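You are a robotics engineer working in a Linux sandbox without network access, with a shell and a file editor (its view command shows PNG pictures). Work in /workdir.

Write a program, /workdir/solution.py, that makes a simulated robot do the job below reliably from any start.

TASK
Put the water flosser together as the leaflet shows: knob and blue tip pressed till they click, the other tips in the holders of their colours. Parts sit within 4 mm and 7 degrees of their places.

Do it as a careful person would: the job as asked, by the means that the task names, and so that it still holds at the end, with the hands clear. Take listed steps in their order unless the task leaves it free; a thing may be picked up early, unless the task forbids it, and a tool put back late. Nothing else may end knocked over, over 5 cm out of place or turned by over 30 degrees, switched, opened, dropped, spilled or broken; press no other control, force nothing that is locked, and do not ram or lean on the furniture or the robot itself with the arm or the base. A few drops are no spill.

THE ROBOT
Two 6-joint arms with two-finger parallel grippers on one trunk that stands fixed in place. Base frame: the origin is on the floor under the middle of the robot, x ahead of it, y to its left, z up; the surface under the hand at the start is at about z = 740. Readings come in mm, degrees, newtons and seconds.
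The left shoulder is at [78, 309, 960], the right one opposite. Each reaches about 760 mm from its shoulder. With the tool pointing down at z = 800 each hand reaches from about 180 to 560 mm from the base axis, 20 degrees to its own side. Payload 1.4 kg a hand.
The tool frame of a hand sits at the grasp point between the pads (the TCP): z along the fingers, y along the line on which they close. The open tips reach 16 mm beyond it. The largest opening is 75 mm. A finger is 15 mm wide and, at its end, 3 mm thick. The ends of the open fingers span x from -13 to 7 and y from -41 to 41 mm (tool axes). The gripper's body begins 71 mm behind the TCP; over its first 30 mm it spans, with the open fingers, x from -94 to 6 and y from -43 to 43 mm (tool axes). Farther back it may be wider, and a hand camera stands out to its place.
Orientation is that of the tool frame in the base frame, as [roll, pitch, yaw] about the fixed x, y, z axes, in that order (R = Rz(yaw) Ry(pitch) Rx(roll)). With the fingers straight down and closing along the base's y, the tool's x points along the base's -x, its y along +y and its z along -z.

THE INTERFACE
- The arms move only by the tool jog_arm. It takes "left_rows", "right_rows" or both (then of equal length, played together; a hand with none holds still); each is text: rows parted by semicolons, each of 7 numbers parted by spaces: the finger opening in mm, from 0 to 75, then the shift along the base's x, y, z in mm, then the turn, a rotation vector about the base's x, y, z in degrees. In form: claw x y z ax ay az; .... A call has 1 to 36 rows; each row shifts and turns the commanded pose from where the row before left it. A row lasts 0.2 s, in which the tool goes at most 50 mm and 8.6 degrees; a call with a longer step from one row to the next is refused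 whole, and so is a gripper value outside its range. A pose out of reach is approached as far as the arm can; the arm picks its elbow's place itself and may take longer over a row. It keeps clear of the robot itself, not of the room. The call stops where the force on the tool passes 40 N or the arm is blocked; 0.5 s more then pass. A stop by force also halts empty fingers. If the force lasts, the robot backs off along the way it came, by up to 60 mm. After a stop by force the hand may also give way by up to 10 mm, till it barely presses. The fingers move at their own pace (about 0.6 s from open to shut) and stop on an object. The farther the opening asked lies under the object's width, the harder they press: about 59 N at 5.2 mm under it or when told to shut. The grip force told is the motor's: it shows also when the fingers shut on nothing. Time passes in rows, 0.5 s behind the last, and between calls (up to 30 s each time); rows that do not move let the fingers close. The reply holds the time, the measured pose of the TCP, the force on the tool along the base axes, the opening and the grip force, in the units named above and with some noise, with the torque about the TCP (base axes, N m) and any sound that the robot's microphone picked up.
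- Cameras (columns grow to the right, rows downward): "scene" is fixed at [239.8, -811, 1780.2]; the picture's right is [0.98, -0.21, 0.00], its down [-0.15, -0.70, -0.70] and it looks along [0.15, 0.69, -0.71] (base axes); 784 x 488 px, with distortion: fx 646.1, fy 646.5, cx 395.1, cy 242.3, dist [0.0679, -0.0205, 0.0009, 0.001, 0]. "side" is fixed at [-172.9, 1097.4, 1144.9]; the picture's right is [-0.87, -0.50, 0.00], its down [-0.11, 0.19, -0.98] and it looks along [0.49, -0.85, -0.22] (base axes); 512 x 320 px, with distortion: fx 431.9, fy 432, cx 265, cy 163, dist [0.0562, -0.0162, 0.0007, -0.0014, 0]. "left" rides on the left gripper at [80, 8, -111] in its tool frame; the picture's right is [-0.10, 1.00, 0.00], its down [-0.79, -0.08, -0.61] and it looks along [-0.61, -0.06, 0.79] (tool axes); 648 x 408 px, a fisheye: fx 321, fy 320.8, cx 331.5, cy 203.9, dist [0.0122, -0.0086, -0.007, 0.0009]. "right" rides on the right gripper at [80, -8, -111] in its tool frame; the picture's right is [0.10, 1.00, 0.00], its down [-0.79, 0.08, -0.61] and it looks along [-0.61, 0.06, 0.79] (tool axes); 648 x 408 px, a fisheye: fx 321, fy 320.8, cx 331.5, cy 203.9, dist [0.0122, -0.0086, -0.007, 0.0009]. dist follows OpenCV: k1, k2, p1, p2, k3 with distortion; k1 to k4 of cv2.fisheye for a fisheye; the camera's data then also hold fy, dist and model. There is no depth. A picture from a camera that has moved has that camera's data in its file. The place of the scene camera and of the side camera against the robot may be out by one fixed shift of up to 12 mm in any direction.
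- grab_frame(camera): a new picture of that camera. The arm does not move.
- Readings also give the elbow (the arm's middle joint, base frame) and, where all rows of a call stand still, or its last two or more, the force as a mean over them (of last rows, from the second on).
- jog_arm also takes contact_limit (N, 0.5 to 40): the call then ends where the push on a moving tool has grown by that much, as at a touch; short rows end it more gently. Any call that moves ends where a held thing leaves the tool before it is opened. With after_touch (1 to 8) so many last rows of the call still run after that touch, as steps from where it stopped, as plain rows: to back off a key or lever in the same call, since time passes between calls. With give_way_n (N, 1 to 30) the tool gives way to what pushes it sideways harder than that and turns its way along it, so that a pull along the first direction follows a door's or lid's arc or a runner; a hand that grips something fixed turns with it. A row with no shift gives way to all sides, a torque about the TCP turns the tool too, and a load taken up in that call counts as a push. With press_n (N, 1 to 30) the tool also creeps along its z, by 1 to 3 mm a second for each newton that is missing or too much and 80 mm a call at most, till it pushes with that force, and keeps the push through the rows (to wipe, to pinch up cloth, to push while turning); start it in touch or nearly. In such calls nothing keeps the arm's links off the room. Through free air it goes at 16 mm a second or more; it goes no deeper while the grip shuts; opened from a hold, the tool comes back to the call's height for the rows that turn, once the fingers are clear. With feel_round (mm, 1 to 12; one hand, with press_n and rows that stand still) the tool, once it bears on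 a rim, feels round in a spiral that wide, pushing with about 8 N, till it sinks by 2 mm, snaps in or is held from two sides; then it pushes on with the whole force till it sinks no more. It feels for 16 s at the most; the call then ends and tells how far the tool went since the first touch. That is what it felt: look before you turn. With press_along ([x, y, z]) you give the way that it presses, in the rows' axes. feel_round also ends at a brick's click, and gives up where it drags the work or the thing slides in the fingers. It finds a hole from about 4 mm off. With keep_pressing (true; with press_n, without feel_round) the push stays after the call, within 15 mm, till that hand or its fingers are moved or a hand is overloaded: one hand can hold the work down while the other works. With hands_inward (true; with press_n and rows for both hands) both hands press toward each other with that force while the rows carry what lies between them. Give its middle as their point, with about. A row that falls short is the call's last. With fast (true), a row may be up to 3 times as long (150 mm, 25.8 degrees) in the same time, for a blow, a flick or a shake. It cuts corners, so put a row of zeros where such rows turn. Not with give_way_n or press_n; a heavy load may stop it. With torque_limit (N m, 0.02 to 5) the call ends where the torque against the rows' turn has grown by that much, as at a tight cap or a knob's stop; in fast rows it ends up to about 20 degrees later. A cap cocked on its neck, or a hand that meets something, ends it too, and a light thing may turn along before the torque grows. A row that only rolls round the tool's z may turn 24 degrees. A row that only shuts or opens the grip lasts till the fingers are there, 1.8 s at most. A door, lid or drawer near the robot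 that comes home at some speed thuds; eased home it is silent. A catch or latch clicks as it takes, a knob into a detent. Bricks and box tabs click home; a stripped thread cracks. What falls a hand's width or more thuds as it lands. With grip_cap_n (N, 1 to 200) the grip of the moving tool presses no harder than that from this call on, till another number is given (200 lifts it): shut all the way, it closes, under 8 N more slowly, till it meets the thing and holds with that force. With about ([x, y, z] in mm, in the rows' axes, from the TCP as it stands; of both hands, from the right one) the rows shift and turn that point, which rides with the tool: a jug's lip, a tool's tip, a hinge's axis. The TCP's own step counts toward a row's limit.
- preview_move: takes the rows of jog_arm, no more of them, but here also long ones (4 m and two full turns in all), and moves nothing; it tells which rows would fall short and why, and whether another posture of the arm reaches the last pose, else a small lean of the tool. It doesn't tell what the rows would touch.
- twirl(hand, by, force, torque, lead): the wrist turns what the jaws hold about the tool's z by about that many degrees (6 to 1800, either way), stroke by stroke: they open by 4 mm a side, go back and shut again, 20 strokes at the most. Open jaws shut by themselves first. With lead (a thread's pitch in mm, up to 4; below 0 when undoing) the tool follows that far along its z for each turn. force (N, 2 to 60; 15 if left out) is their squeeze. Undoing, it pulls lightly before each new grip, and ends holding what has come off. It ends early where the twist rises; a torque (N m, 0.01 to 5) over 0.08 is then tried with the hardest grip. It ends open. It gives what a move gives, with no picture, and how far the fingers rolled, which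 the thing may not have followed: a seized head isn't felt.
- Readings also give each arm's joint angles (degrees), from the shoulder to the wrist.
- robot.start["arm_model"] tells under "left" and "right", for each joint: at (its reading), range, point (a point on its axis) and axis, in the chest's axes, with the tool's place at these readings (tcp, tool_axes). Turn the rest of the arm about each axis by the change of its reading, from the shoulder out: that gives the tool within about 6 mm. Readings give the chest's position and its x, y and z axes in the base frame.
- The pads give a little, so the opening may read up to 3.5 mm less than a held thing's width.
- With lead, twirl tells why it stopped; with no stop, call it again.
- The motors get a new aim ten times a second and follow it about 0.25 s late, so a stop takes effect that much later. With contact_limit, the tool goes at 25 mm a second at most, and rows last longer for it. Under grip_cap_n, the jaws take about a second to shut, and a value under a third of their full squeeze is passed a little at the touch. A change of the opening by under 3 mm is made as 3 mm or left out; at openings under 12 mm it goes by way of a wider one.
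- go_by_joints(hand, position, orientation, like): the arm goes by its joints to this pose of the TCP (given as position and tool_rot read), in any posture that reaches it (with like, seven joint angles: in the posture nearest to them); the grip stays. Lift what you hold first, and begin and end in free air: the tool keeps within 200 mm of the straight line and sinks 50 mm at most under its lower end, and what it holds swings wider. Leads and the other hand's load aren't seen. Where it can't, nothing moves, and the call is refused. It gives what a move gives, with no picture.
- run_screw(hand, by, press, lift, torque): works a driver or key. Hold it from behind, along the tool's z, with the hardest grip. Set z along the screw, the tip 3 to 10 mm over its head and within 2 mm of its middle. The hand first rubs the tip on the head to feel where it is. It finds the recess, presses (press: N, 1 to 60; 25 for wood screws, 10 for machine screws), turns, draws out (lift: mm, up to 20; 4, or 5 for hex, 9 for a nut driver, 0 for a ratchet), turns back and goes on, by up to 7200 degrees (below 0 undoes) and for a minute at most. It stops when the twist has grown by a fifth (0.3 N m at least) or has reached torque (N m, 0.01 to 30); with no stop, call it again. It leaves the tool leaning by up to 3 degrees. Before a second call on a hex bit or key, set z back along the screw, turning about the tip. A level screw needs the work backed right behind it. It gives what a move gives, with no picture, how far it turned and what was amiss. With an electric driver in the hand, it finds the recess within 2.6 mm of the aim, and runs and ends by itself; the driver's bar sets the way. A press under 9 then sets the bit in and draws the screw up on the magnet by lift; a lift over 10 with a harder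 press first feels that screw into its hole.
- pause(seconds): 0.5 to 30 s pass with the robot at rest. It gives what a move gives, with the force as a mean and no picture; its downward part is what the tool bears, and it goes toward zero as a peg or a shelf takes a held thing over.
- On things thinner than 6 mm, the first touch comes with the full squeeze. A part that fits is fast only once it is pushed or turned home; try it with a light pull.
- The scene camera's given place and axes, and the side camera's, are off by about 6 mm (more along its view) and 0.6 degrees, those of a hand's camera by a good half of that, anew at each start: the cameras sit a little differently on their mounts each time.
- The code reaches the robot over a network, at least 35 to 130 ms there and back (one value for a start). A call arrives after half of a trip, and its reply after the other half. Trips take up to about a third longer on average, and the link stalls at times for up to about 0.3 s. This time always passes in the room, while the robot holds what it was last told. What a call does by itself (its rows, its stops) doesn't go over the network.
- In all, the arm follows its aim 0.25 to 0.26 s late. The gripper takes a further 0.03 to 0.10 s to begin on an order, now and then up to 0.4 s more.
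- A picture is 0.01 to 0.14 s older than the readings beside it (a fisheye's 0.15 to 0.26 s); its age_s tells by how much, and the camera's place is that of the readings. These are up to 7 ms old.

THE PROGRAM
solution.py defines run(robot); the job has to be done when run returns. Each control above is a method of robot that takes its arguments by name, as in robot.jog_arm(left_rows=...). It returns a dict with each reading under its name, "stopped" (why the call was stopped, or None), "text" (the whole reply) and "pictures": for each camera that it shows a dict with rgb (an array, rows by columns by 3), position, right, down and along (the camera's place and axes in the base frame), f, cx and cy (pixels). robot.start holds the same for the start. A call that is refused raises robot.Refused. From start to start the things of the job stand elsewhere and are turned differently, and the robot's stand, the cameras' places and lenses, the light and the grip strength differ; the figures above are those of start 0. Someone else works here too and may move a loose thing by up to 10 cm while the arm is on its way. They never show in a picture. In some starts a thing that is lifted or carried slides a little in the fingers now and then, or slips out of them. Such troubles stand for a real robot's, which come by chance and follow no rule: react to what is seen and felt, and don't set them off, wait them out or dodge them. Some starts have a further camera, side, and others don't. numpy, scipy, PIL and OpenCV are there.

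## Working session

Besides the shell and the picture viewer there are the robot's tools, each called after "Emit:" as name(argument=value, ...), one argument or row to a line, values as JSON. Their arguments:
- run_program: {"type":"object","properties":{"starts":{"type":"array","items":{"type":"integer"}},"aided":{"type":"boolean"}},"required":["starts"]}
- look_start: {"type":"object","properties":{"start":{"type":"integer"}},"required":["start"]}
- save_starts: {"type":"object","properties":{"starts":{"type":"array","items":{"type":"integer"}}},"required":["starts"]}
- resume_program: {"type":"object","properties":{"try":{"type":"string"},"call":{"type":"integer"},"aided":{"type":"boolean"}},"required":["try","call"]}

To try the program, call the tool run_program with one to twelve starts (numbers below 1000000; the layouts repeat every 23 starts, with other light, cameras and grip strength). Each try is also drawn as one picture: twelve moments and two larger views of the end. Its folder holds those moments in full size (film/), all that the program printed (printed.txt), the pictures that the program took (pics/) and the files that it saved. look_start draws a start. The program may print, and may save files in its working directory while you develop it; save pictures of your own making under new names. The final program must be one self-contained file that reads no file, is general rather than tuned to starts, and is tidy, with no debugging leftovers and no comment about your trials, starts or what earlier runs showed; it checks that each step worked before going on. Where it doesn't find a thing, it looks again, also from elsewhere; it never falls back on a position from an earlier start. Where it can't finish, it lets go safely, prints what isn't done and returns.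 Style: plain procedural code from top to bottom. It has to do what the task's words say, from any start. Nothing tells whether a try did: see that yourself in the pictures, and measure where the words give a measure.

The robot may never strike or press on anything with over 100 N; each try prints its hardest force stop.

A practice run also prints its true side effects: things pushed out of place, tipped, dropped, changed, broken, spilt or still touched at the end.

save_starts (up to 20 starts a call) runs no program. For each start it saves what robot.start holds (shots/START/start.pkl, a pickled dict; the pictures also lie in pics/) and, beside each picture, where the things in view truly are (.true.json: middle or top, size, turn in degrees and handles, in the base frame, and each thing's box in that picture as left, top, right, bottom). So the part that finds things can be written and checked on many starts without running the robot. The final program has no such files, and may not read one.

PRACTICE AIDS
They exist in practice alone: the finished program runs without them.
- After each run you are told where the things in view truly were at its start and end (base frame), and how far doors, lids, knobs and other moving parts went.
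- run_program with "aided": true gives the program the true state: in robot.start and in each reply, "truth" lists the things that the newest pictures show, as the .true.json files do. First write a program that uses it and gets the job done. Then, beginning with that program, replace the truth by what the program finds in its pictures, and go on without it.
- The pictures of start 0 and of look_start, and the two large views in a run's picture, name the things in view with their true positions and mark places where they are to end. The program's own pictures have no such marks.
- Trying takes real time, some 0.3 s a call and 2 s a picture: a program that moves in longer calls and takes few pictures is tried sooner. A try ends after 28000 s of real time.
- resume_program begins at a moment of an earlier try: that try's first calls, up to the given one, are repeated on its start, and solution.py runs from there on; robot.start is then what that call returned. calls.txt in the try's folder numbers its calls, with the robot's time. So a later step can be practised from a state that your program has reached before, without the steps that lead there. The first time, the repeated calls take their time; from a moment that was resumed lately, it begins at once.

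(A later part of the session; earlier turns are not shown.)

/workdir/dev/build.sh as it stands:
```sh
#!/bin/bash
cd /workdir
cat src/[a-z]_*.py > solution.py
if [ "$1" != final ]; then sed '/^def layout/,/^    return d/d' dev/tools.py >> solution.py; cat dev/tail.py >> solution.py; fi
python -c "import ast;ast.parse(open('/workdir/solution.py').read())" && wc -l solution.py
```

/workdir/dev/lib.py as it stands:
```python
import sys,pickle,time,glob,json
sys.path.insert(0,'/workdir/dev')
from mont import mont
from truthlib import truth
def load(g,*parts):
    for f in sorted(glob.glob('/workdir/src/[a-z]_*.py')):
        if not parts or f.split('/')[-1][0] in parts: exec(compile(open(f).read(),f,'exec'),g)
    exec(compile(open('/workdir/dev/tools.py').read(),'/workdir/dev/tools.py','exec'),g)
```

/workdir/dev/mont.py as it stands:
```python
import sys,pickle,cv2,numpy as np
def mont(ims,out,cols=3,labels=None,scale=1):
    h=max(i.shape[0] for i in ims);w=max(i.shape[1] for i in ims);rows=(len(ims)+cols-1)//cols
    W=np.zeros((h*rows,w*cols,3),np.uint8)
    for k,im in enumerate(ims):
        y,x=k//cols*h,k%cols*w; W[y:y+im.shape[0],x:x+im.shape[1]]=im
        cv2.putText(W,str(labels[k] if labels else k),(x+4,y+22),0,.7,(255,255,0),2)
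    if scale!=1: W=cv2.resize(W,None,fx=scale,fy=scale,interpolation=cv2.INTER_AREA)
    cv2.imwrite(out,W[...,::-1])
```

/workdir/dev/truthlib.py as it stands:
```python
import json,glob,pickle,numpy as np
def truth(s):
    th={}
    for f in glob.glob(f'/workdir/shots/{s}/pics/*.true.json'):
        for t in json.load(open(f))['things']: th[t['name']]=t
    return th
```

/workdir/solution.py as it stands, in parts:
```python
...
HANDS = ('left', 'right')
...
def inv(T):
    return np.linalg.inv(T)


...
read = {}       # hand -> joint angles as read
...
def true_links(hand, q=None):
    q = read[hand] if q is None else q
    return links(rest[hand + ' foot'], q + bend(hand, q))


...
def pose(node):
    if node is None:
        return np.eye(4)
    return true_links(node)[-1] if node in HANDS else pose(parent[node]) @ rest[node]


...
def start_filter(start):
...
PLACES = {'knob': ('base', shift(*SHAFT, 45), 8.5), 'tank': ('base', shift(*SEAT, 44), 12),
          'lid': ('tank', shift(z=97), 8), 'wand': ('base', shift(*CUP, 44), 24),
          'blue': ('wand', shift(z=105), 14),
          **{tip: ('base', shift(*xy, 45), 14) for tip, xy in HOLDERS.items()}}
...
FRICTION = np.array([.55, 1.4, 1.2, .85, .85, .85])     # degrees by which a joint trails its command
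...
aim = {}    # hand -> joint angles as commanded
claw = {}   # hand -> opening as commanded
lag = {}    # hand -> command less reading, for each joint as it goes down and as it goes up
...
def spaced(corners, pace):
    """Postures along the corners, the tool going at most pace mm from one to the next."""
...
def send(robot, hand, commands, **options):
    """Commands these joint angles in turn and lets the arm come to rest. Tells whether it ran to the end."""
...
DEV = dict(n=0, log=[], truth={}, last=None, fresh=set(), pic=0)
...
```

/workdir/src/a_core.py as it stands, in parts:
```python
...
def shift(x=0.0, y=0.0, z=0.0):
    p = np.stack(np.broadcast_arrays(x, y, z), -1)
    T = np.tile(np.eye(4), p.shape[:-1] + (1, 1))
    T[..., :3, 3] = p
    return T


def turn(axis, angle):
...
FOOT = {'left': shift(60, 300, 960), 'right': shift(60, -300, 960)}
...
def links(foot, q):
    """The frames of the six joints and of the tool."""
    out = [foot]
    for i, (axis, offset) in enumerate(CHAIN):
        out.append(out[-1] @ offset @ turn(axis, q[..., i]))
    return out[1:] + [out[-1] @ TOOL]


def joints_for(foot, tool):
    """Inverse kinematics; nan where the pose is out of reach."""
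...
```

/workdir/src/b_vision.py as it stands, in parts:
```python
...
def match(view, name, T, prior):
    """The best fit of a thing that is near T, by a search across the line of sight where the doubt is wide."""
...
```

```bash
cd /workdir && cat > dev/t_fr.py <<'E'
from lib import *
load(globals(),'a')
import re
rows=[]
q0=joints_for(FOOT['left'],shift(480,300,950)@turn('y',150))
L,_=pickle.load(open(sys.argv[1]+'/log.pkl','rb'))
k=2
for l in open(sys.argv[1]+'/printed.txt'):
    m=re.match(r'(.*) aim \[(.*?)\] lag \[(.*?)\]',l)
    if not m: continue
    a=q0+np.array(m[2].split(),float); lagq=np.array(m[3].split(),float); r=L[k][2]; k+=1
    A=links(FOOT['left'],a)[-1]
    print('%-12s'%m[1],np.array(r['left_position'])-A[:3,3], 'lag by joint readings',(a-(np.array(r['left_joint angles'])[[0,1,3,4,5,6]]*[-1,1,1,1,1,1]-[0,0,13.75,0,90,0]))+[0,0,0,-13.75,0,0],lagq)
E
python dev/t_fr.py runs/010_start20 | head -62
```

```text
stroke 4 1   [-12.9   1.2  -3.1] lag by joint readings [ 0.1   1.27 -1.86 -1.11 -0.9  -0.7 ] [ 0.12  1.27 -1.78 -1.2   0.89  0.72]
stroke 4 1   [-10.97   0.02  -5.04] lag by joint readings [ 0.35  0.82 -1.71 -0.86 -0.75 -0.35] [ 0.34  0.84 -1.7  -0.8   1.03  0.67]
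stroke 4 1   [-9.34  1.03 -3.67] lag by joint readings [ 0.2   0.67 -1.26 -0.91 -0.4  -0.1 ] [ 0.19  0.66 -1.2  -0.96  1.04  0.73]
stroke 4 1   [-8.7  -0.47 -2.41] lag by joint readings [ 0.35  0.62 -0.81 -1.26  0.05  0.05] [ 0.32  0.61 -0.86 -1.2   0.88  0.86]
stroke 4 1   [-10.06  -1.87  -1.65] lag by joint readings [ 0.6   0.97 -1.06 -1.31  0.1   0.1 ] [ 0.56  0.97 -1.16 -1.22  1.07  1.09]
stroke 4 1   [-10.42   0.22  -0.79] lag by joint readings [ 0.15  1.32 -1.51 -0.96  0.65  0.65] [ 0.19  1.28 -1.43 -1.    0.82  0.87]
stroke 4 3   [-10.2   0.2  -0.8] lag by joint readings [ 0.3   1.17 -1.26 -1.11 -0.9  -0.6 ] [ 0.25  1.18 -1.29 -1.1   0.86  0.66]
stroke 4 3   [-10.57   0.52  -1.74] lag by joint readings [ 0.15  0.92 -1.01 -1.46 -0.35 -0.15] [ 0.16  0.86 -0.97 -1.55  0.7   0.42]
stroke 4 3   [-9.24  0.63 -0.27] lag by joint readings [ 0.2   1.07 -1.16 -1.11 -0.1   0.  ] [ 0.15  1.08 -1.07 -1.11  0.77  0.61]
stroke 4 3   [-9.3   0.03 -1.21] lag by joint readings [ 0.25  0.72 -0.81 -1.46  0.15  0.05] [ 0.19  0.78 -0.8  -1.43  0.72  0.75]
stroke 4 3   [-9.96 -0.77 -1.05] lag by joint readings [ 0.4   1.07 -1.26 -1.01  0.3   0.4 ] [ 0.38  1.13 -1.29 -1.05  0.94  0.84]
stroke 4 3   [-9.42 -0.18 -1.99] lag by joint readings [ 0.25  0.92 -1.31 -0.96  0.65  0.85] [ 0.29  0.95 -1.25 -0.94  0.87  0.61]
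stroke 4 8   [-9.9 -1.4 -1.1] lag by joint readings [ 0.4   0.97 -1.06 -1.21 -0.8  -0.8 ] [ 0.44  1.02 -1.13 -1.2   0.8   0.74]
stroke 4 8   [-10.97  -0.58  -1.14] lag by joint readings [ 0.35  1.22 -1.41 -1.16 -0.55 -0.55] [ 0.36  1.21 -1.36 -1.21  0.89  0.77]
stroke 4 8   [-10.04  -1.17  -0.67] lag by joint readings [ 0.4   1.07 -1.16 -1.31 -0.1   0.  ] [ 0.41  1.07 -1.1  -1.28  0.8   0.66]
stroke 4 8   [-9.8  -1.37 -0.71] lag by joint readings [ 0.45  1.02 -1.01 -1.26 -0.05 -0.05] [ 0.45  0.98 -0.97 -1.36  0.94  0.98]
stroke 4 8   [-10.56  -1.17  -0.75] lag by joint readings [ 0.4   1.07 -1.16 -1.41  0.4   0.5 ] [ 0.42  1.11 -1.12 -1.38  0.86  0.7 ]
stroke 4 8   [-8.92 -1.48 -0.59] lag by joint readings [ 0.45  0.82 -0.71 -1.46  0.65  0.85] [ 0.43  0.8  -0.71 -1.44  0.79  0.65]
stroke 7 3   [-9.9  0.7 -0.6] lag by joint readings [ 0.2   1.07 -1.16 -1.21 -1.   -0.7 ] [ 0.22  1.12 -1.17 -1.16  0.95  0.63]
stroke 7 3   [-10.97   1.32  -1.54] lag by joint readings [ 0.15  1.22 -1.41 -1.26 -0.65 -0.35] [ 0.12  1.12 -1.3  -1.27  0.92  0.65]
stroke 7 3   [-9.24  0.13 -0.67] lag by joint readings [ 0.3   0.97 -0.96 -1.21 -0.3  -0.2 ] [ 0.25  0.9  -0.88 -1.33  0.92  0.87]
stroke 7 3   [-10.2    0.13  -1.31] lag by joint readings [ 0.25  1.02 -1.21 -1.26  0.05  0.15] [ 0.27  1.05 -1.2  -1.21  0.95  0.81]
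stroke 7 3   [-10.46   0.93  -1.75] lag by joint readings [ 0.2   1.27 -1.66 -0.81  0.2   0.3 ] [ 0.18  1.22 -1.55 -0.86  1.04  0.85]
stroke 7 3   [-10.62  -0.18  -0.79] lag by joint readings [ 0.25  1.32 -1.41 -1.06  0.55  0.65] [ 0.32  1.24 -1.35 -1.14  1.04  0.9 ]
creep        [-11.13  -1.03  -1.22] lag by joint readings [ 0.37  1.34 -1.53 -1.08  0.87  0.97] [ 0.41  1.24 -1.41 -1.2   0.94  0.82]
creep        [-10.73  -1.69  -1.65] lag by joint readings [ 0.49  1.16 -1.35 -1.2   0.99  1.09] [ 0.52  1.13 -1.36 -1.16  1.    0.84]
creep        [-9.23 -2.05 -0.58] lag by joint readings [ 0.61  1.08 -1.17 -1.02  1.11  1.21] [ 0.61  1.08 -1.13 -1.05  1.16  1.02]
creep        [-9.84 -2.21 -0.51] lag by joint readings [ 0.63  1.2  -1.29 -1.04  1.23  1.43] [ 0.65  1.19 -1.26 -1.06  1.24  1.07]
creep        [-10.04  -0.98  -0.84] lag by joint readings [ 0.25  1.12 -1.31 -1.06  2.15  2.05] [ 0.22  1.2  -1.34 -1.02  0.48  0.72]
creep        [-9.43 -1.46 -0.78] lag by joint readings [ 0.37  1.24 -1.43 -0.78  2.27  2.17] [ 0.35  1.23 -1.42 -0.79  0.71  0.85]
creep        [-9.53 -1.53 -1.21] lag by joint readings [ 0.39  1.16 -1.35 -0.9   2.39  2.29] [ 0.38  1.14 -1.36 -0.87  0.78  0.9 ]
creep        [-9.72 -1.81 -1.34] lag by joint readings [ 0.41  1.08 -1.27 -1.02  2.51  2.41] [ 0.45  1.   -1.13 -1.18  0.87  0.97]
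creep        [-9.22 -2.3  -0.98] lag by joint readings [ 0.43  1.2  -1.39 -0.74  2.93  2.93] [ 0.49  1.21 -1.45 -0.7   0.74  0.68]
creep        [-8.81 -1.89 -0.61] lag by joint readings [ 0.45  1.12 -1.21 -0.86  3.15  3.05] [ 0.43  1.11 -1.24 -0.84  0.77  0.82]
creep        [-9.7  -2.48 -0.94] lag by joint readings [ 0.47  1.14 -1.33 -0.98  3.37  3.27] [ 0.49  1.2  -1.38 -0.91  0.76  0.89]
creep        [-9.28 -2.28 -0.98] lag by joint readings [ 0.49  1.06 -1.15 -1.1   3.49  3.39] [ 0.49  1.01 -1.1  -1.12  0.87  0.99]
creep        [-7.27 -2.18 -0.01] lag by joint readings [ 0.51  0.98 -0.97 -0.72  3.71  3.61] [ 0.5   0.99 -1.03 -0.7   0.92  1.02]
creep        [-7.85 -1.69 -0.05] lag by joint readings [ 0.43  1.1  -1.09 -0.84  3.93  3.83] [ 0.44  1.02 -1.02 -0.85  0.95  0.99]
creep        [-8.74 -2.4   0.02] lag by joint readings [ 0.55  1.22 -1.21 -0.96  4.05  4.05] [ 0.56  1.12 -1.09 -1.    1.07  1.11]
creep        [-9.52 -1.32 -1.62] lag by joint readings [ 0.27  1.04 -1.23 -1.08  4.67  4.67] [ 0.29  1.03 -1.28 -0.98  0.63  0.64]
reverse      [-5.83 -0.36 -1.09] lag by joint readings [ 0.12  0.59 -0.78 -0.63  4.22  4.22] [ 0.11  0.61 -0.77 -0.61  0.32  0.25]
reverse      [-2.12  1.44 -0.86] lag by joint readings [-0.23  0.14 -0.33 -0.18  3.67  3.67] [-0.22  0.17 -0.31 -0.17 -0.07 -0.1 ]
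reverse      [ 1.81  1.89 -0.84] lag by joint readings [-0.38 -0.31  0.12  0.27  3.12  3.22] [-0.39 -0.31  0.16  0.29 -0.54 -0.57]
reverse      [ 5.17  2.47 -0.52] lag by joint readings [-0.53 -0.66  0.57  0.72  2.37  2.47] [-0.47 -0.65  0.51  0.74 -0.59 -0.7 ]
reverse      [ 8.25  0.69 -0.7 ] lag by joint readings [-0.18 -1.11  0.92  1.07  1.22  1.12] [-0.21 -1.1   0.95  1.02 -0.41 -0.29]
reverse      [ 8.25  1.36 -4.59] lag by joint readings [-0.33 -1.56  0.77  1.22  0.47  0.47] [-0.35 -1.58  0.84  1.17 -0.59 -0.65]
reverse      [ 8.48  0.96 -4.99] lag by joint readings [-0.28 -1.51  0.62  1.47 -0.38 -0.18] [-0.27 -1.51  0.6   1.49 -0.53 -0.73]
reverse      [ 8.72  1.5  -3.58] lag by joint readings [-0.33 -1.36  0.67  1.52 -1.43 -1.23] [-0.33 -1.31  0.58  1.56 -0.43 -0.59]
dither       [ 0.5 -0.7 -3.9] lag by joint readings [ 0.2  -0.43 -0.26  0.49 -0.2  -0.1 ] [ 0.14 -0.4  -0.32  0.52  0.12  0.03]
dither       [ 0.43 -0.28 -3.44] lag by joint readings [ 0.05 -0.38 -0.21  0.34  0.15  0.25] [ 0.11 -0.41 -0.19  0.34  0.18  0.03]
dither       [-0.44 -0.77 -3.47] lag by joint readings [ 0.2  -0.33 -0.26  0.19  0.3   0.5 ] [ 0.21 -0.26 -0.36  0.32  0.31  0.14]
dither       [-0.1   0.13 -2.81] lag by joint readings [ 0.05 -0.38 -0.11  0.04  0.75  0.95] [ 0.06 -0.35 -0.07  0.08  0.2   0.03]
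dither       [-0.56 -0.17 -3.75] lag by joint readings [ 0.1  -0.53 -0.06 -0.11  1.1   1.2 ] [ 0.08 -0.49 -0.03 -0.09  0.14 -0.02]
dither       [-2.12 -0.18 -5.09] lag by joint readings [ 0.05 -0.38 -0.41 -0.16  1.45  1.55] [ 0.06 -0.4  -0.36 -0.09  0.11 -0.02]
slowdither   [-1.4  0.1 -3.4] lag by joint readings [ 0.1  -0.23 -0.36 -0.01 -0.2  -0.1 ] [ 0.07 -0.22 -0.34  0.06  0.24  0.06]
slowdither   [-1.37  0.12 -2.84] lag by joint readings [ 0.05 -0.08 -0.41  0.14  0.05  0.25] [ 0.09 -0.08 -0.43  0.16  0.27  0.01]
slowdither   [-0.94  0.33 -2.07] lag by joint readings [ 0.   -0.13 -0.26  0.19  0.4   0.5 ] [ 0.02 -0.03 -0.37  0.2   0.21  0.15]
slowdither   [-2.    1.03 -3.81] lag by joint readings [-0.15 -0.18 -0.51  0.14  0.85  0.85] [-0.1  -0.14 -0.51  0.1   0.13  0.06]
slowdither   [-1.16  0.03 -2.75] lag by joint readings [ 0.1   0.07 -0.66  0.39  0.9   1.  ] [ 0.11  0.   -0.56  0.36  0.35  0.18]
slowdither   [-2.02  0.42 -3.29] lag by joint readings [-0.05 -0.18 -0.41 -0.06  1.45  1.55] [-0.03 -0.12 -0.41 -0.02  0.06 -0.09]
pulse 0.80   [-1.92  0.62 -3.29] lag by joint readings [-0.05 -0.18 -0.41 -0.06  1.55  1.65] [-0.06 -0.15 -0.38 -0.03  0.04 -0.12]
pulse 0.95   [-1.82  0.72 -3.29] lag by joint readings [-0.05 -0.18 -0.41  0.04  1.55  1.65] [-0.07 -0.17 -0.35 -0.04  0.04 -0.13]Exception ignored on flushing sys.stdout:
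BrokenPipeError: [Errno 32] Broken pipe
```

```bash
cd /workdir && dev/build.sh && cat >> solution.py <<'E'
def real_run(robot):
    def show(r):
        robot.grab_frame(camera='left')
        print(r['text'].split('chest axes')[1][60:]); print(r['time_s'],r['left_position'],r['left_force'],'TRUE',DEV['truth']['knob'][:3,3]-(DEV['truth']['base']@PLACES['knob'][1])[:3,3],DEV['raw']['knob']['tilt'],DEV['truth']['base'][:3,3])
    show(robot.pause(seconds=.5))
    show(robot.jog_arm(left_rows='0 0 0 0 0 0 0;0 0 0 0 0 0 0',press_n=20,press_along=[0,0,-1],feel_round=5))
    show(robot.pause(seconds=.5))
    show(robot.jog_arm(left_rows=';'.join(['0 0 0 0 0 0 0']*10),press_n=25,press_along=[0,0,-1]))
E
```

```text
1294 solution.py
```

Emit:
resume_program(
  try="009_start20",
  call=33,
  aided=true,
)

```text
start 20: the program ran to its end; ended at 81 s after 8 calls; force stops 0; side effects: wf base is still touched; wf knob is still touched; picture: runs/011_start20/film.png
truly, at the start (base frame, mm): flosser base middle [569.0, 129.0, 774.0], turned -91.0 degrees; flosser tank middle [532.0, -126.0, 792.0], turned -47.0 degrees; flosser tank lid middle [519.0, -241.0, 752.0], turned 72.0 degrees; flosser wand middle [387.0, 45.0, 799.0], turned -126.0 degrees; pink flosser tip middle [389.0, 135.0, 792.0], turned -99.0 degrees; yellow flosser tip middle [411.0, 269.0, 792.0], turned -99.0 degrees; green flosser tip middle [396.0, 180.0, 792.0], turned -99.0 degrees; pressure knob middle [385.0, -119.0, 748.0], turned -169.0 degrees; blue flosser tip middle [403.0, 224.0, 792.0], turned -99.0 degrees; tip block middle [401.0, 202.0, 750.0], turned -99.0 degrees
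truly, at the end (base frame, mm): flosser base middle [574.0, 126.0, 774.0], turned -89.0 degrees; flosser tank middle [532.0, -126.0, 792.0], turned -47.0 degrees; flosser tank lid middle [519.0, -241.0, 752.0], turned 72.0 degrees; flosser wand middle [387.0, 45.0, 799.0], turned -126.0 degrees; pink flosser tip middle [389.0, 135.0, 792.0], turned -99.0 degrees; yellow flosser tip middle [411.0, 269.0, 792.0], turned -99.0 degrees; green flosser tip middle [396.0, 180.0, 792.0], turned -99.0 degrees; pressure knob middle [548.0, 64.0, 799.0], turned -138.0 degrees; blue flosser tip middle [403.0, 224.0, 792.0], turned -99.0 degrees; tip block middle [401.0, 202.0, 750.0], turned -99.0 degrees; leaflet middle [784.0, -34.0, 873.0], turned -97.0 degrees

58.5 [525.9, 71.4, 823.4] [-5.5, 2.0, 0.3] TRUE [-2.   0.3 19. ] 0 [569. 129. 740.]
[3]   !! jog_arm None ['the left tool went since the first touch: [0.6, -0.7, 0.5]']

77.3 [533.8, 64.3, 812.8] [6.0, -1.0, 9.8] TRUE [ 9.  -5.7  8. ] 8 [569. 129. 740.]

78.5 [533.8, 64.3, 812.8] [5.4, -0.1, 10.8] TRUE [ 9.  -5.7  8. ] 8 [569. 129. 740.]

81.2 [543.8, 57.8, 804.8] [-3.6, 3.0, 18.0] TRUE [11.  -6.3  1. ] 17 [574. 126. 740.]
[8] END real 31 s
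```

Emit:
resume_program(
  try="009_start20",
  call=60,
  aided=true,
)

```text
start 20: the program ran to its end; ended at 113 s after 8 calls; force stops 0; side effects: wf knob is still touched; picture: runs/012_start20/film.png
truly, at the start (base frame, mm): flosser base middle [569.0, 129.0, 774.0], turned -91.0 degrees; flosser tank middle [532.0, -126.0, 792.0], turned -47.0 degrees; flosser tank lid middle [519.0, -241.0, 752.0], turned 72.0 degrees; flosser wand middle [387.0, 45.0, 799.0], turned -126.0 degrees; pink flosser tip middle [389.0, 135.0, 792.0], turned -99.0 degrees; yellow flosser tip middle [411.0, 269.0, 792.0], turned -99.0 degrees; green flosser tip middle [396.0, 180.0, 792.0], turned -99.0 degrees; pressure knob middle [385.0, -119.0, 748.0], turned -169.0 degrees; blue flosser tip middle [403.0, 224.0, 792.0], turned -99.0 degrees; tip block middle [401.0, 202.0, 750.0], turned -99.0 degrees
truly, at the end (base frame, mm): flosser base middle [585.0, 121.0, 774.0], turned -85.0 degrees; flosser tank middle [532.0, -126.0, 792.0], turned -47.0 degrees; flosser tank lid middle [519.0, -241.0, 752.0], turned 72.0 degrees; flosser wand middle [387.0, 45.0, 799.0], turned -126.0 degrees; pink flosser tip middle [389.0, 135.0, 792.0], turned -99.0 degrees; yellow flosser tip middle [411.0, 269.0, 792.0], turned -99.0 degrees; green flosser tip middle [396.0, 180.0, 792.0], turned -99.0 degrees; pressure knob middle [569.0, 54.0, 801.0], turned -135.0 degrees; blue flosser tip middle [403.0, 224.0, 792.0], turned -99.0 degrees; tip block middle [401.0, 202.0, 750.0], turned -99.0 degrees; leaflet middle [784.0, -34.0, 873.0], turned -97.0 degrees

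88.0 [531.2, 71.1, 828.2] [-2.2, 0.5, -2.0] TRUE [ 2.  -1.7 22. ] 1 [569. 129. 740.]
[3]   !! jog_arm None ['the left tool went since the first touch: [0.8, -0.8, -1.5]']

108.9 [544.3, 59.5, 811.4] [2.3, -0.3, 9.3] TRUE [19.  -9.7  6. ] 14 [570. 128. 740.]

110.1 [544.3, 59.5, 811.4] [4.2, -0.4, 8.5] TRUE [19.  -9.7  6. ] 14 [570. 128. 740.]

112.8 [561.5, 49.1, 806.5] [-4.9, 3.1, 17.9] TRUE [17.1 -8.9  2. ] 20 [585. 121. 740.]
[8] END real 31 s
```

```bash
cd /workdir && dev/build.sh && cat >> solution.py <<'E'
def real_run(robot):
    start_filter(robot.start)
    for hand in HANDS:
        aim[hand], claw[hand], lag[hand] = read[hand], 75, np.outer([-1, 1], FRICTION)
    np.set_printoptions(precision=2)
    h='left'; rng=np.random.default_rng(0); D=[]
    for T in (shift(480,300,950)@turn('y',150),shift(400,330,900)@turn('z',-30)@turn('y',170)):
        q0=joints_for(FOOT[h],T)
        send(robot,h,spaced([aim[h],q0],30))
        S=np.array([1,1,-1,-1,1,1.])
        def dither(q): send(robot,h,[q+S*FRICTION*a*(-1)**i for i,a in enumerate(np.linspace(2.2,.6,10))]+[q])
        dither(q0); centre=aim[h]-read[h]; print('centre',centre)
        for hold in (1,2):
            for k in range(22):
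                a=np.zeros(6); a[3:5]=rng.uniform(.7,2.3 if hold==1 else 1.9,2)*(-1)**k
                b=read[h]; p=pose(h); mid=b+centre
                guess=np.sign(a)*np.maximum(np.abs(a)-1.1,0)*.7
                send(robot,h,[mid]+[mid+a]*hold+[mid+guess])
                D.append((hold,a,read[h]-b,(inv(p)@pose(h))[:3,3]))
        for k in range(5):
            b=read[h]; p=pose(h); mid=b+centre; send(robot,h,[mid])
            for sgn in (1,-1):
                b=read[h]; p=pose(h)
                send(robot,h,[mid+np.eye(6)[1]*x for x in np.linspace(0,sgn*(1.3+(1.2 if sgn>0 else 0)),5)])
                want=true_links(h,b+np.eye(6)[1]*(read[h]-b)[1])[-1]
                print('dip',sgn,read[h]-b,(pose(h)-p)[:3,3],'stray',(pose(h)-want)[:3,3])
    for part in (D[:22],D[22:44],D[44:66],D[66:]):
        for j,ax,lever in ((3,0,-4.2),(4,1,2.9)):
            print('hold',part[0][0],'joint',j,' '.join('%.2f:%.1f'%(d[1][j],d[3][ax]) for d in sorted(part,key=lambda d:d[1][j])))
E
```

```text
1294 solution.py
```

Emit:
run_program(
  starts=[3],
  aided=true,
)

```text
start 3: the program ran to its end; ended at 184 s after 122 calls; force stops 0; side effects: none; picture: runs/013_start3/film.png
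truly, at the start (base frame, mm): flosser base middle [480.0, 22.0, 774.0], turned 111.0 degrees; flosser tank middle [689.0, -224.0, 792.0], turned 134.0 degrees; flosser tank lid middle [402.0, -201.0, 752.0], turned 77.0 degrees; flosser wand middle [545.0, 167.0, 799.0], turned 82.0 degrees; pink flosser tip middle [412.0, 192.0, 792.0], turned -113.0 degrees; yellow flosser tip middle [465.0, 316.0, 792.0], turned -113.0 degrees; green flosser tip middle [430.0, 233.0, 792.0], turned -113.0 degrees; pressure knob middle [633.0, 0.0, 748.0], turned 80.0 degrees; blue flosser tip middle [448.0, 275.0, 792.0], turned -113.0 degrees; tip block middle [440.0, 253.0, 750.0], turned -113.0 degrees
truly, at the end (base frame, mm): flosser base middle [480.0, 22.0, 774.0], turned 111.0 degrees; flosser tank middle [689.0, -224.0, 792.0], turned 134.0 degrees; flosser tank lid middle [402.0, -201.0, 752.0], turned 77.0 degrees; flosser wand middle [545.0, 167.0, 799.0], turned 82.0 degrees; pink flosser tip middle [412.0, 192.0, 792.0], turned -113.0 degrees; yellow flosser tip middle [465.0, 316.0, 792.0], turned -113.0 degrees; green flosser tip middle [430.0, 233.0, 792.0], turned -113.0 degrees; pressure knob middle [633.0, 0.0, 748.0], turned 80.0 degrees; blue flosser tip middle [448.0, 275.0, 792.0], turned -113.0 degrees; tip block middle [440.0, 253.0, 750.0], turned -113.0 degrees
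p -1 [-0.13 -1.23  0.3  -0.37  0.02  0.03] [ 1.3 -0.7  5.1] stray [ 0.07 -0.78 -1.32]
dip 1 [-0.    0.9  -0.25  0.29 -0.02  0.03] [-0.8  0.  -3.6] stray [0.1  0.06 1.07]
dip -1 [-0.08 -1.32  0.43 -0.46 -0.06 -0.02] [ 1.  -0.2  5.1] stray [-0.28 -0.28 -1.8 ]
dip 1 [-0.05  1.04 -0.21  0.2  -0.08 -0.01] [-0.7 -0.1 -4.5] stray [ 0.33 -0.03  0.93]
dip -1 [-0.05 -1.4   0.23 -0.28 -0.01 -0.01] [ 1.3 -0.2  6.3] stray [-0.04 -0.29 -1.01]
dip 1 [-0.06  0.85 -0.12  0.21 -0.02  0.08] [-1.  -0.3 -3.9] stray [-0.19 -0.25  0.54]
dip -1 [-0.08 -1.18  0.2  -0.24 -0.03 -0.03] [ 1.1 -0.3  5.3] stray [ 0.01 -0.37 -0.85]
hold 1 joint 3 -2.30:-1.6 -2.19:-1.6 -2.01:-0.8 -1.87:-0.8 -1.80:-0.4 -1.77:-0.4 -1.67:-0.3 -1.65:-0.8 -1.54:-0.1 -1.18:-0.1 -0.77:-0.2 0.75:-0.0 0.92:-0.0 1.48:0.0 1.57:0.2 1.61:0.1 1.68:0.1 1.72:0.3 1.80:0.6 2.00:0.6 2.07:1.9 2.08:2.6
hold 1 joint 4 -2.27:2.5 -1.87:1.9 -1.74:1.4 -1.38:0.3 -1.32:0.5 -1.27:1.2 -1.24:0.5 -1.20:0.8 -0.98:0.1 -0.73:0.3 -0.70:0.7 0.75:0.7 0.90:-0.2 1.13:0.1 1.21:-0.0 1.31:0.5 1.57:-0.4 1.74:-0.7 1.85:-0.8 2.12:-0.3 2.16:-1.1 2.20:-0.6
hold 2 joint 3 -1.84:-1.5 -1.64:-2.1 -1.55:-2.0 -1.45:-2.2 -1.34:-0.8 -1.30:-1.3 -1.10:0.0 -0.98:-0.0 -0.97:-0.1 -0.94:-1.1 -0.81:-0.3 0.80:-0.1 1.06:0.1 1.14:0.2 1.17:0.5 1.19:1.3 1.20:-0.0 1.23:0.3 1.24:0.3 1.44:1.4 1.61:1.1 1.75:2.4
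hold 2 joint 4 -1.83:2.8 -1.82:2.3 -1.81:2.6 -1.64:2.7 -1.45:1.3 -1.40:1.6 -1.25:1.6 -1.21:1.5 -0.99:1.3 -0.88:-0.3 -0.76:-0.2 0.77:0.2 0.83:0.2 0.94:-0.1 1.30:-0.3 1.51:-0.3 1.58:-0.1 1.66:0.2 1.70:-0.1 1.77:-0.3 1.85:-1.2 1.89:-1.2
hold 1 joint 3 -2.27:0.4 -2.25:-0.7 -2.18:0.0 -2.12:0.4 -2.12:-0.5 -2.05:-1.2 -1.98:-0.6 -1.91:-0.9 -1.68:0.0 -1.64:0.2 -1.41:1.3 0.72:-0.7 0.76:-0.6 0.88:-0.4 0.90:0.0 0.94:-0.9 1.11:0.5 1.13:0.4 1.25:0.3 1.47:0.8 1.85:2.3 2.19:3.8
hold 1 joint 4 -2.25:2.5 -2.23:1.8 -2.19:1.4 -2.18:2.0 -2.02:1.6 -1.60:1.3 -1.59:0.6 -1.52:1.1 -1.06:0.1 -0.81:0.3 -0.75:0.2 0.73:-1.3 0.81:-2.5 1.07:-0.6 1.09:-0.1 1.16:-0.1 1.39:-0.2 1.56:-0.6 1.87:-0.5 1.87:-0.7 2.08:-1.4 2.26:-1.4
hold 2 joint 3 -1.85:-1.0 -1.76:-0.1 -1.74:-1.4 -1.72:-0.7 -1.29:1.3 -1.11:0.9 -1.05:-0.1 -1.03:0.6 -1.02:1.2 -0.75:1.0 -0.71:0.4 0.79:0.3 1.08:1.3 1.16:1.1 1.19:0.9 1.20:0.7 1.36:2.3 1.63:1.8 1.67:1.8 1.68:2.9 1.76:2.9 1.83:3.4
hold 2 joint 4 -1.89:1.8 -1.87:1.7 -1.74:1.9 -1.69:1.2 -1.67:2.2 -1.54:1.2 -1.20:0.9 -1.14:0.9 -1.14:0.6 -0.87:0.9 -0.77:1.1 0.85:-2.2 0.92:-0.8 1.07:-1.0 1.22:-1.1 1.31:-2.7 1.37:-2.1 1.41:-2.8 1.45:-2.5 1.48:-1.1 1.70:-1.9 1.79:-2.5
[122] END real 108 s
```

```bash
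cd /workdir && cat runs/013_start3/printed.txt
```

```text
centre [ 0.03 -0.41 -0.26 -0.03 -0.28  0.03]
dip 1 [ 0.05  0.53 -0.07  0.15 -0.03 -0.04] [-0.4  0.4 -3.5] stray [-0.3   0.4   0.18]
dip -1 [-0.02 -0.96  0.22 -0.26 -0.01 -0.01] [ 0.2 -0.1  5.8] stray [ 0.04 -0.1  -0.9 ]
dip 1 [ 0.02  0.85 -0.21  0.26  0.01  0.01] [-0.2  0.1 -5.1] stray [-0.05  0.1   0.86]
dip -1 [ 0.11 -1.28  0.39 -0.41  0.    0.01] [0.  0.8 7.3] stray [-0.17  0.8  -1.65]
dip 1 [ 0.03  0.84 -0.18  0.16 -0.03 -0.06] [ 0.1  0.3 -5. ] stray [0.22 0.3  0.85]
dip -1 [-0.02 -1.12  0.23 -0.21 -0.01 -0.01] [-0.1 -0.1  6.8] stray [-0.22 -0.1  -1.05]
dip 1 [ 0.05  0.93 -0.27  0.23  0.02  0.04] [ 0.2  0.3 -5.3] stray [0.31 0.3  1.22]
dip -1 [ 0.03 -1.51  0.4  -0.38 -0.04 -0.06] [-0.2  0.3  8.8] stray [-0.28  0.3  -1.76]
dip 1 [ 0.    0.93 -0.33  0.32 -0.05 -0.08] [ 0.2  0.1 -5. ] stray [0.25 0.1  1.48]
dip -1 [-0.03 -1.47  0.45 -0.38 -0.02 -0.03] [-0.5 -0.2  8.2] stray [-0.49 -0.2  -2.08]
centre [-0.16 -0.3  -0.11  0.44 -0.15 -0.05]
dip 1 [-0.01  0.85 -0.17  0.25 -0.03 -0.08] [-1.1 -0.1 -3.7] stray [-0.19 -0.04  0.75]
dip -1 [ 0.   -1.32  0.24 -0.31  0.08  0.06] [ 1.4 -0.1  5.8] stray [ 0.04 -0.19 -1.08]
dip 1 [ 0.01  0.94 -0.22  0.31 -0.08 -0.05] [-1.1  0.2 -3.9] stray [-0.13  0.26  1.01]
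dip -1 [-0.13 -1.23  0.3  -0.37  0.02  0.03] [ 1.3 -0.7  5.1] stray [ 0.07 -0.78 -1.32]
dip 1 [-0.    0.9  -0.25  0.29 -0.02  0.03] [-0.8  0.  -3.6] stray [0.1  0.06 1.07]
dip -1 [-0.08 -1.32  0.43 -0.46 -0.06 -0.02] [ 1.  -0.2  5.1] stray [-0.28 -0.28 -1.8 ]
dip 1 [-0.05  1.04 -0.21  0.2  -0.08 -0.01] [-0.7 -0.1 -4.5] stray [ 0.33 -0.03  0.93]
dip -1 [-0.05 -1.4   0.23 -0.28 -0.01 -0.01] [ 1.3 -0.2  6.3] stray [-0.04 -0.29 -1.01]
dip 1 [-0.06  0.85 -0.12  0.21 -0.02  0.08] [-1.  -0.3 -3.9] stray [-0.19 -0.25  0.54]
dip -1 [-0.08 -1.18  0.2  -0.24 -0.03 -0.03] [ 1.1 -0.3  5.3] stray [ 0.01 -0.37 -0.85]
hold 1 joint 3 -2.30:-1.6 -2.19:-1.6 -2.01:-0.8 -1.87:-0.8 -1.80:-0.4 -1.77:-0.4 -1.67:-0.3 -1.65:-0.8 -1.54:-0.1 -1.18:-0.1 -0.77:-0.2 0.75:-0.0 0.92:-0.0 1.48:0.0 1.57:0.2 1.61:0.1 1.68:0.1 1.72:0.3 1.80:0.6 2.00:0.6 2.07:1.9 2.08:2.6
hold 1 joint 4 -2.27:2.5 -1.87:1.9 -1.74:1.4 -1.38:0.3 -1.32:0.5 -1.27:1.2 -1.24:0.5 -1.20:0.8 -0.98:0.1 -0.73:0.3 -0.70:0.7 0.75:0.7 0.90:-0.2 1.13:0.1 1.21:-0.0 1.31:0.5 1.57:-0.4 1.74:-0.7 1.85:-0.8 2.12:-0.3 2.16:-1.1 2.20:-0.6
hold 2 joint 3 -1.84:-1.5 -1.64:-2.1 -1.55:-2.0 -1.45:-2.2 -1.34:-0.8 -1.30:-1.3 -1.10:0.0 -0.98:-0.0 -0.97:-0.1 -0.94:-1.1 -0.81:-0.3 0.80:-0.1 1.06:0.1 1.14:0.2 1.17:0.5 1.19:1.3 1.20:-0.0 1.23:0.3 1.24:0.3 1.44:1.4 1.61:1.1 1.75:2.4
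hold 2 joint 4 -1.83:2.8 -1.82:2.3 -1.81:2.6 -1.64:2.7 -1.45:1.3 -1.40:1.6 -1.25:1.6 -1.21:1.5 -0.99:1.3 -0.88:-0.3 -0.76:-0.2 0.77:0.2 0.83:0.2 0.94:-0.1 1.30:-0.3 1.51:-0.3 1.58:-0.1 1.66:0.2 1.70:-0.1 1.77:-0.3 1.85:-1.2 1.89:-1.2
hold 1 joint 3 -2.27:0.4 -2.25:-0.7 -2.18:0.0 -2.12:0.4 -2.12:-0.5 -2.05:-1.2 -1.98:-0.6 -1.91:-0.9 -1.68:0.0 -1.64:0.2 -1.41:1.3 0.72:-0.7 0.76:-0.6 0.88:-0.4 0.90:0.0 0.94:-0.9 1.11:0.5 1.13:0.4 1.25:0.3 1.47:0.8 1.85:2.3 2.19:3.8
hold 1 joint 4 -2.25:2.5 -2.23:1.8 -2.19:1.4 -2.18:2.0 -2.02:1.6 -1.60:1.3 -1.59:0.6 -1.52:1.1 -1.06:0.1 -0.81:0.3 -0.75:0.2 0.73:-1.3 0.81:-2.5 1.07:-0.6 1.09:-0.1 1.16:-0.1 1.39:-0.2 1.56:-0.6 1.87:-0.5 1.87:-0.7 2.08:-1.4 2.26:-1.4
hold 2 joint 3 -1.85:-1.0 -1.76:-0.1 -1.74:-1.4 -1.72:-0.7 -1.29:1.3 -1.11:0.9 -1.05:-0.1 -1.03:0.6 -1.02:1.2 -0.75:1.0 -0.71:0.4 0.79:0.3 1.08:1.3 1.16:1.1 1.19:0.9 1.20:0.7 1.36:2.3 1.63:1.8 1.67:1.8 1.68:2.9 1.76:2.9 1.83:3.4
hold 2 joint 4 -1.89:1.8 -1.87:1.7 -1.74:1.9 -1.69:1.2 -1.67:2.2 -1.54:1.2 -1.20:0.9 -1.14:0.9 -1.14:0.6 -0.87:0.9 -0.77:1.1 0.85:-2.2 0.92:-0.8 1.07:-1.0 1.22:-1.1 1.31:-2.7 1.37:-2.1 1.41:-2.8 1.45:-2.5 1.48:-1.1 1.70:-1.9 1.79:-2.5
[122] END real 108 s
```

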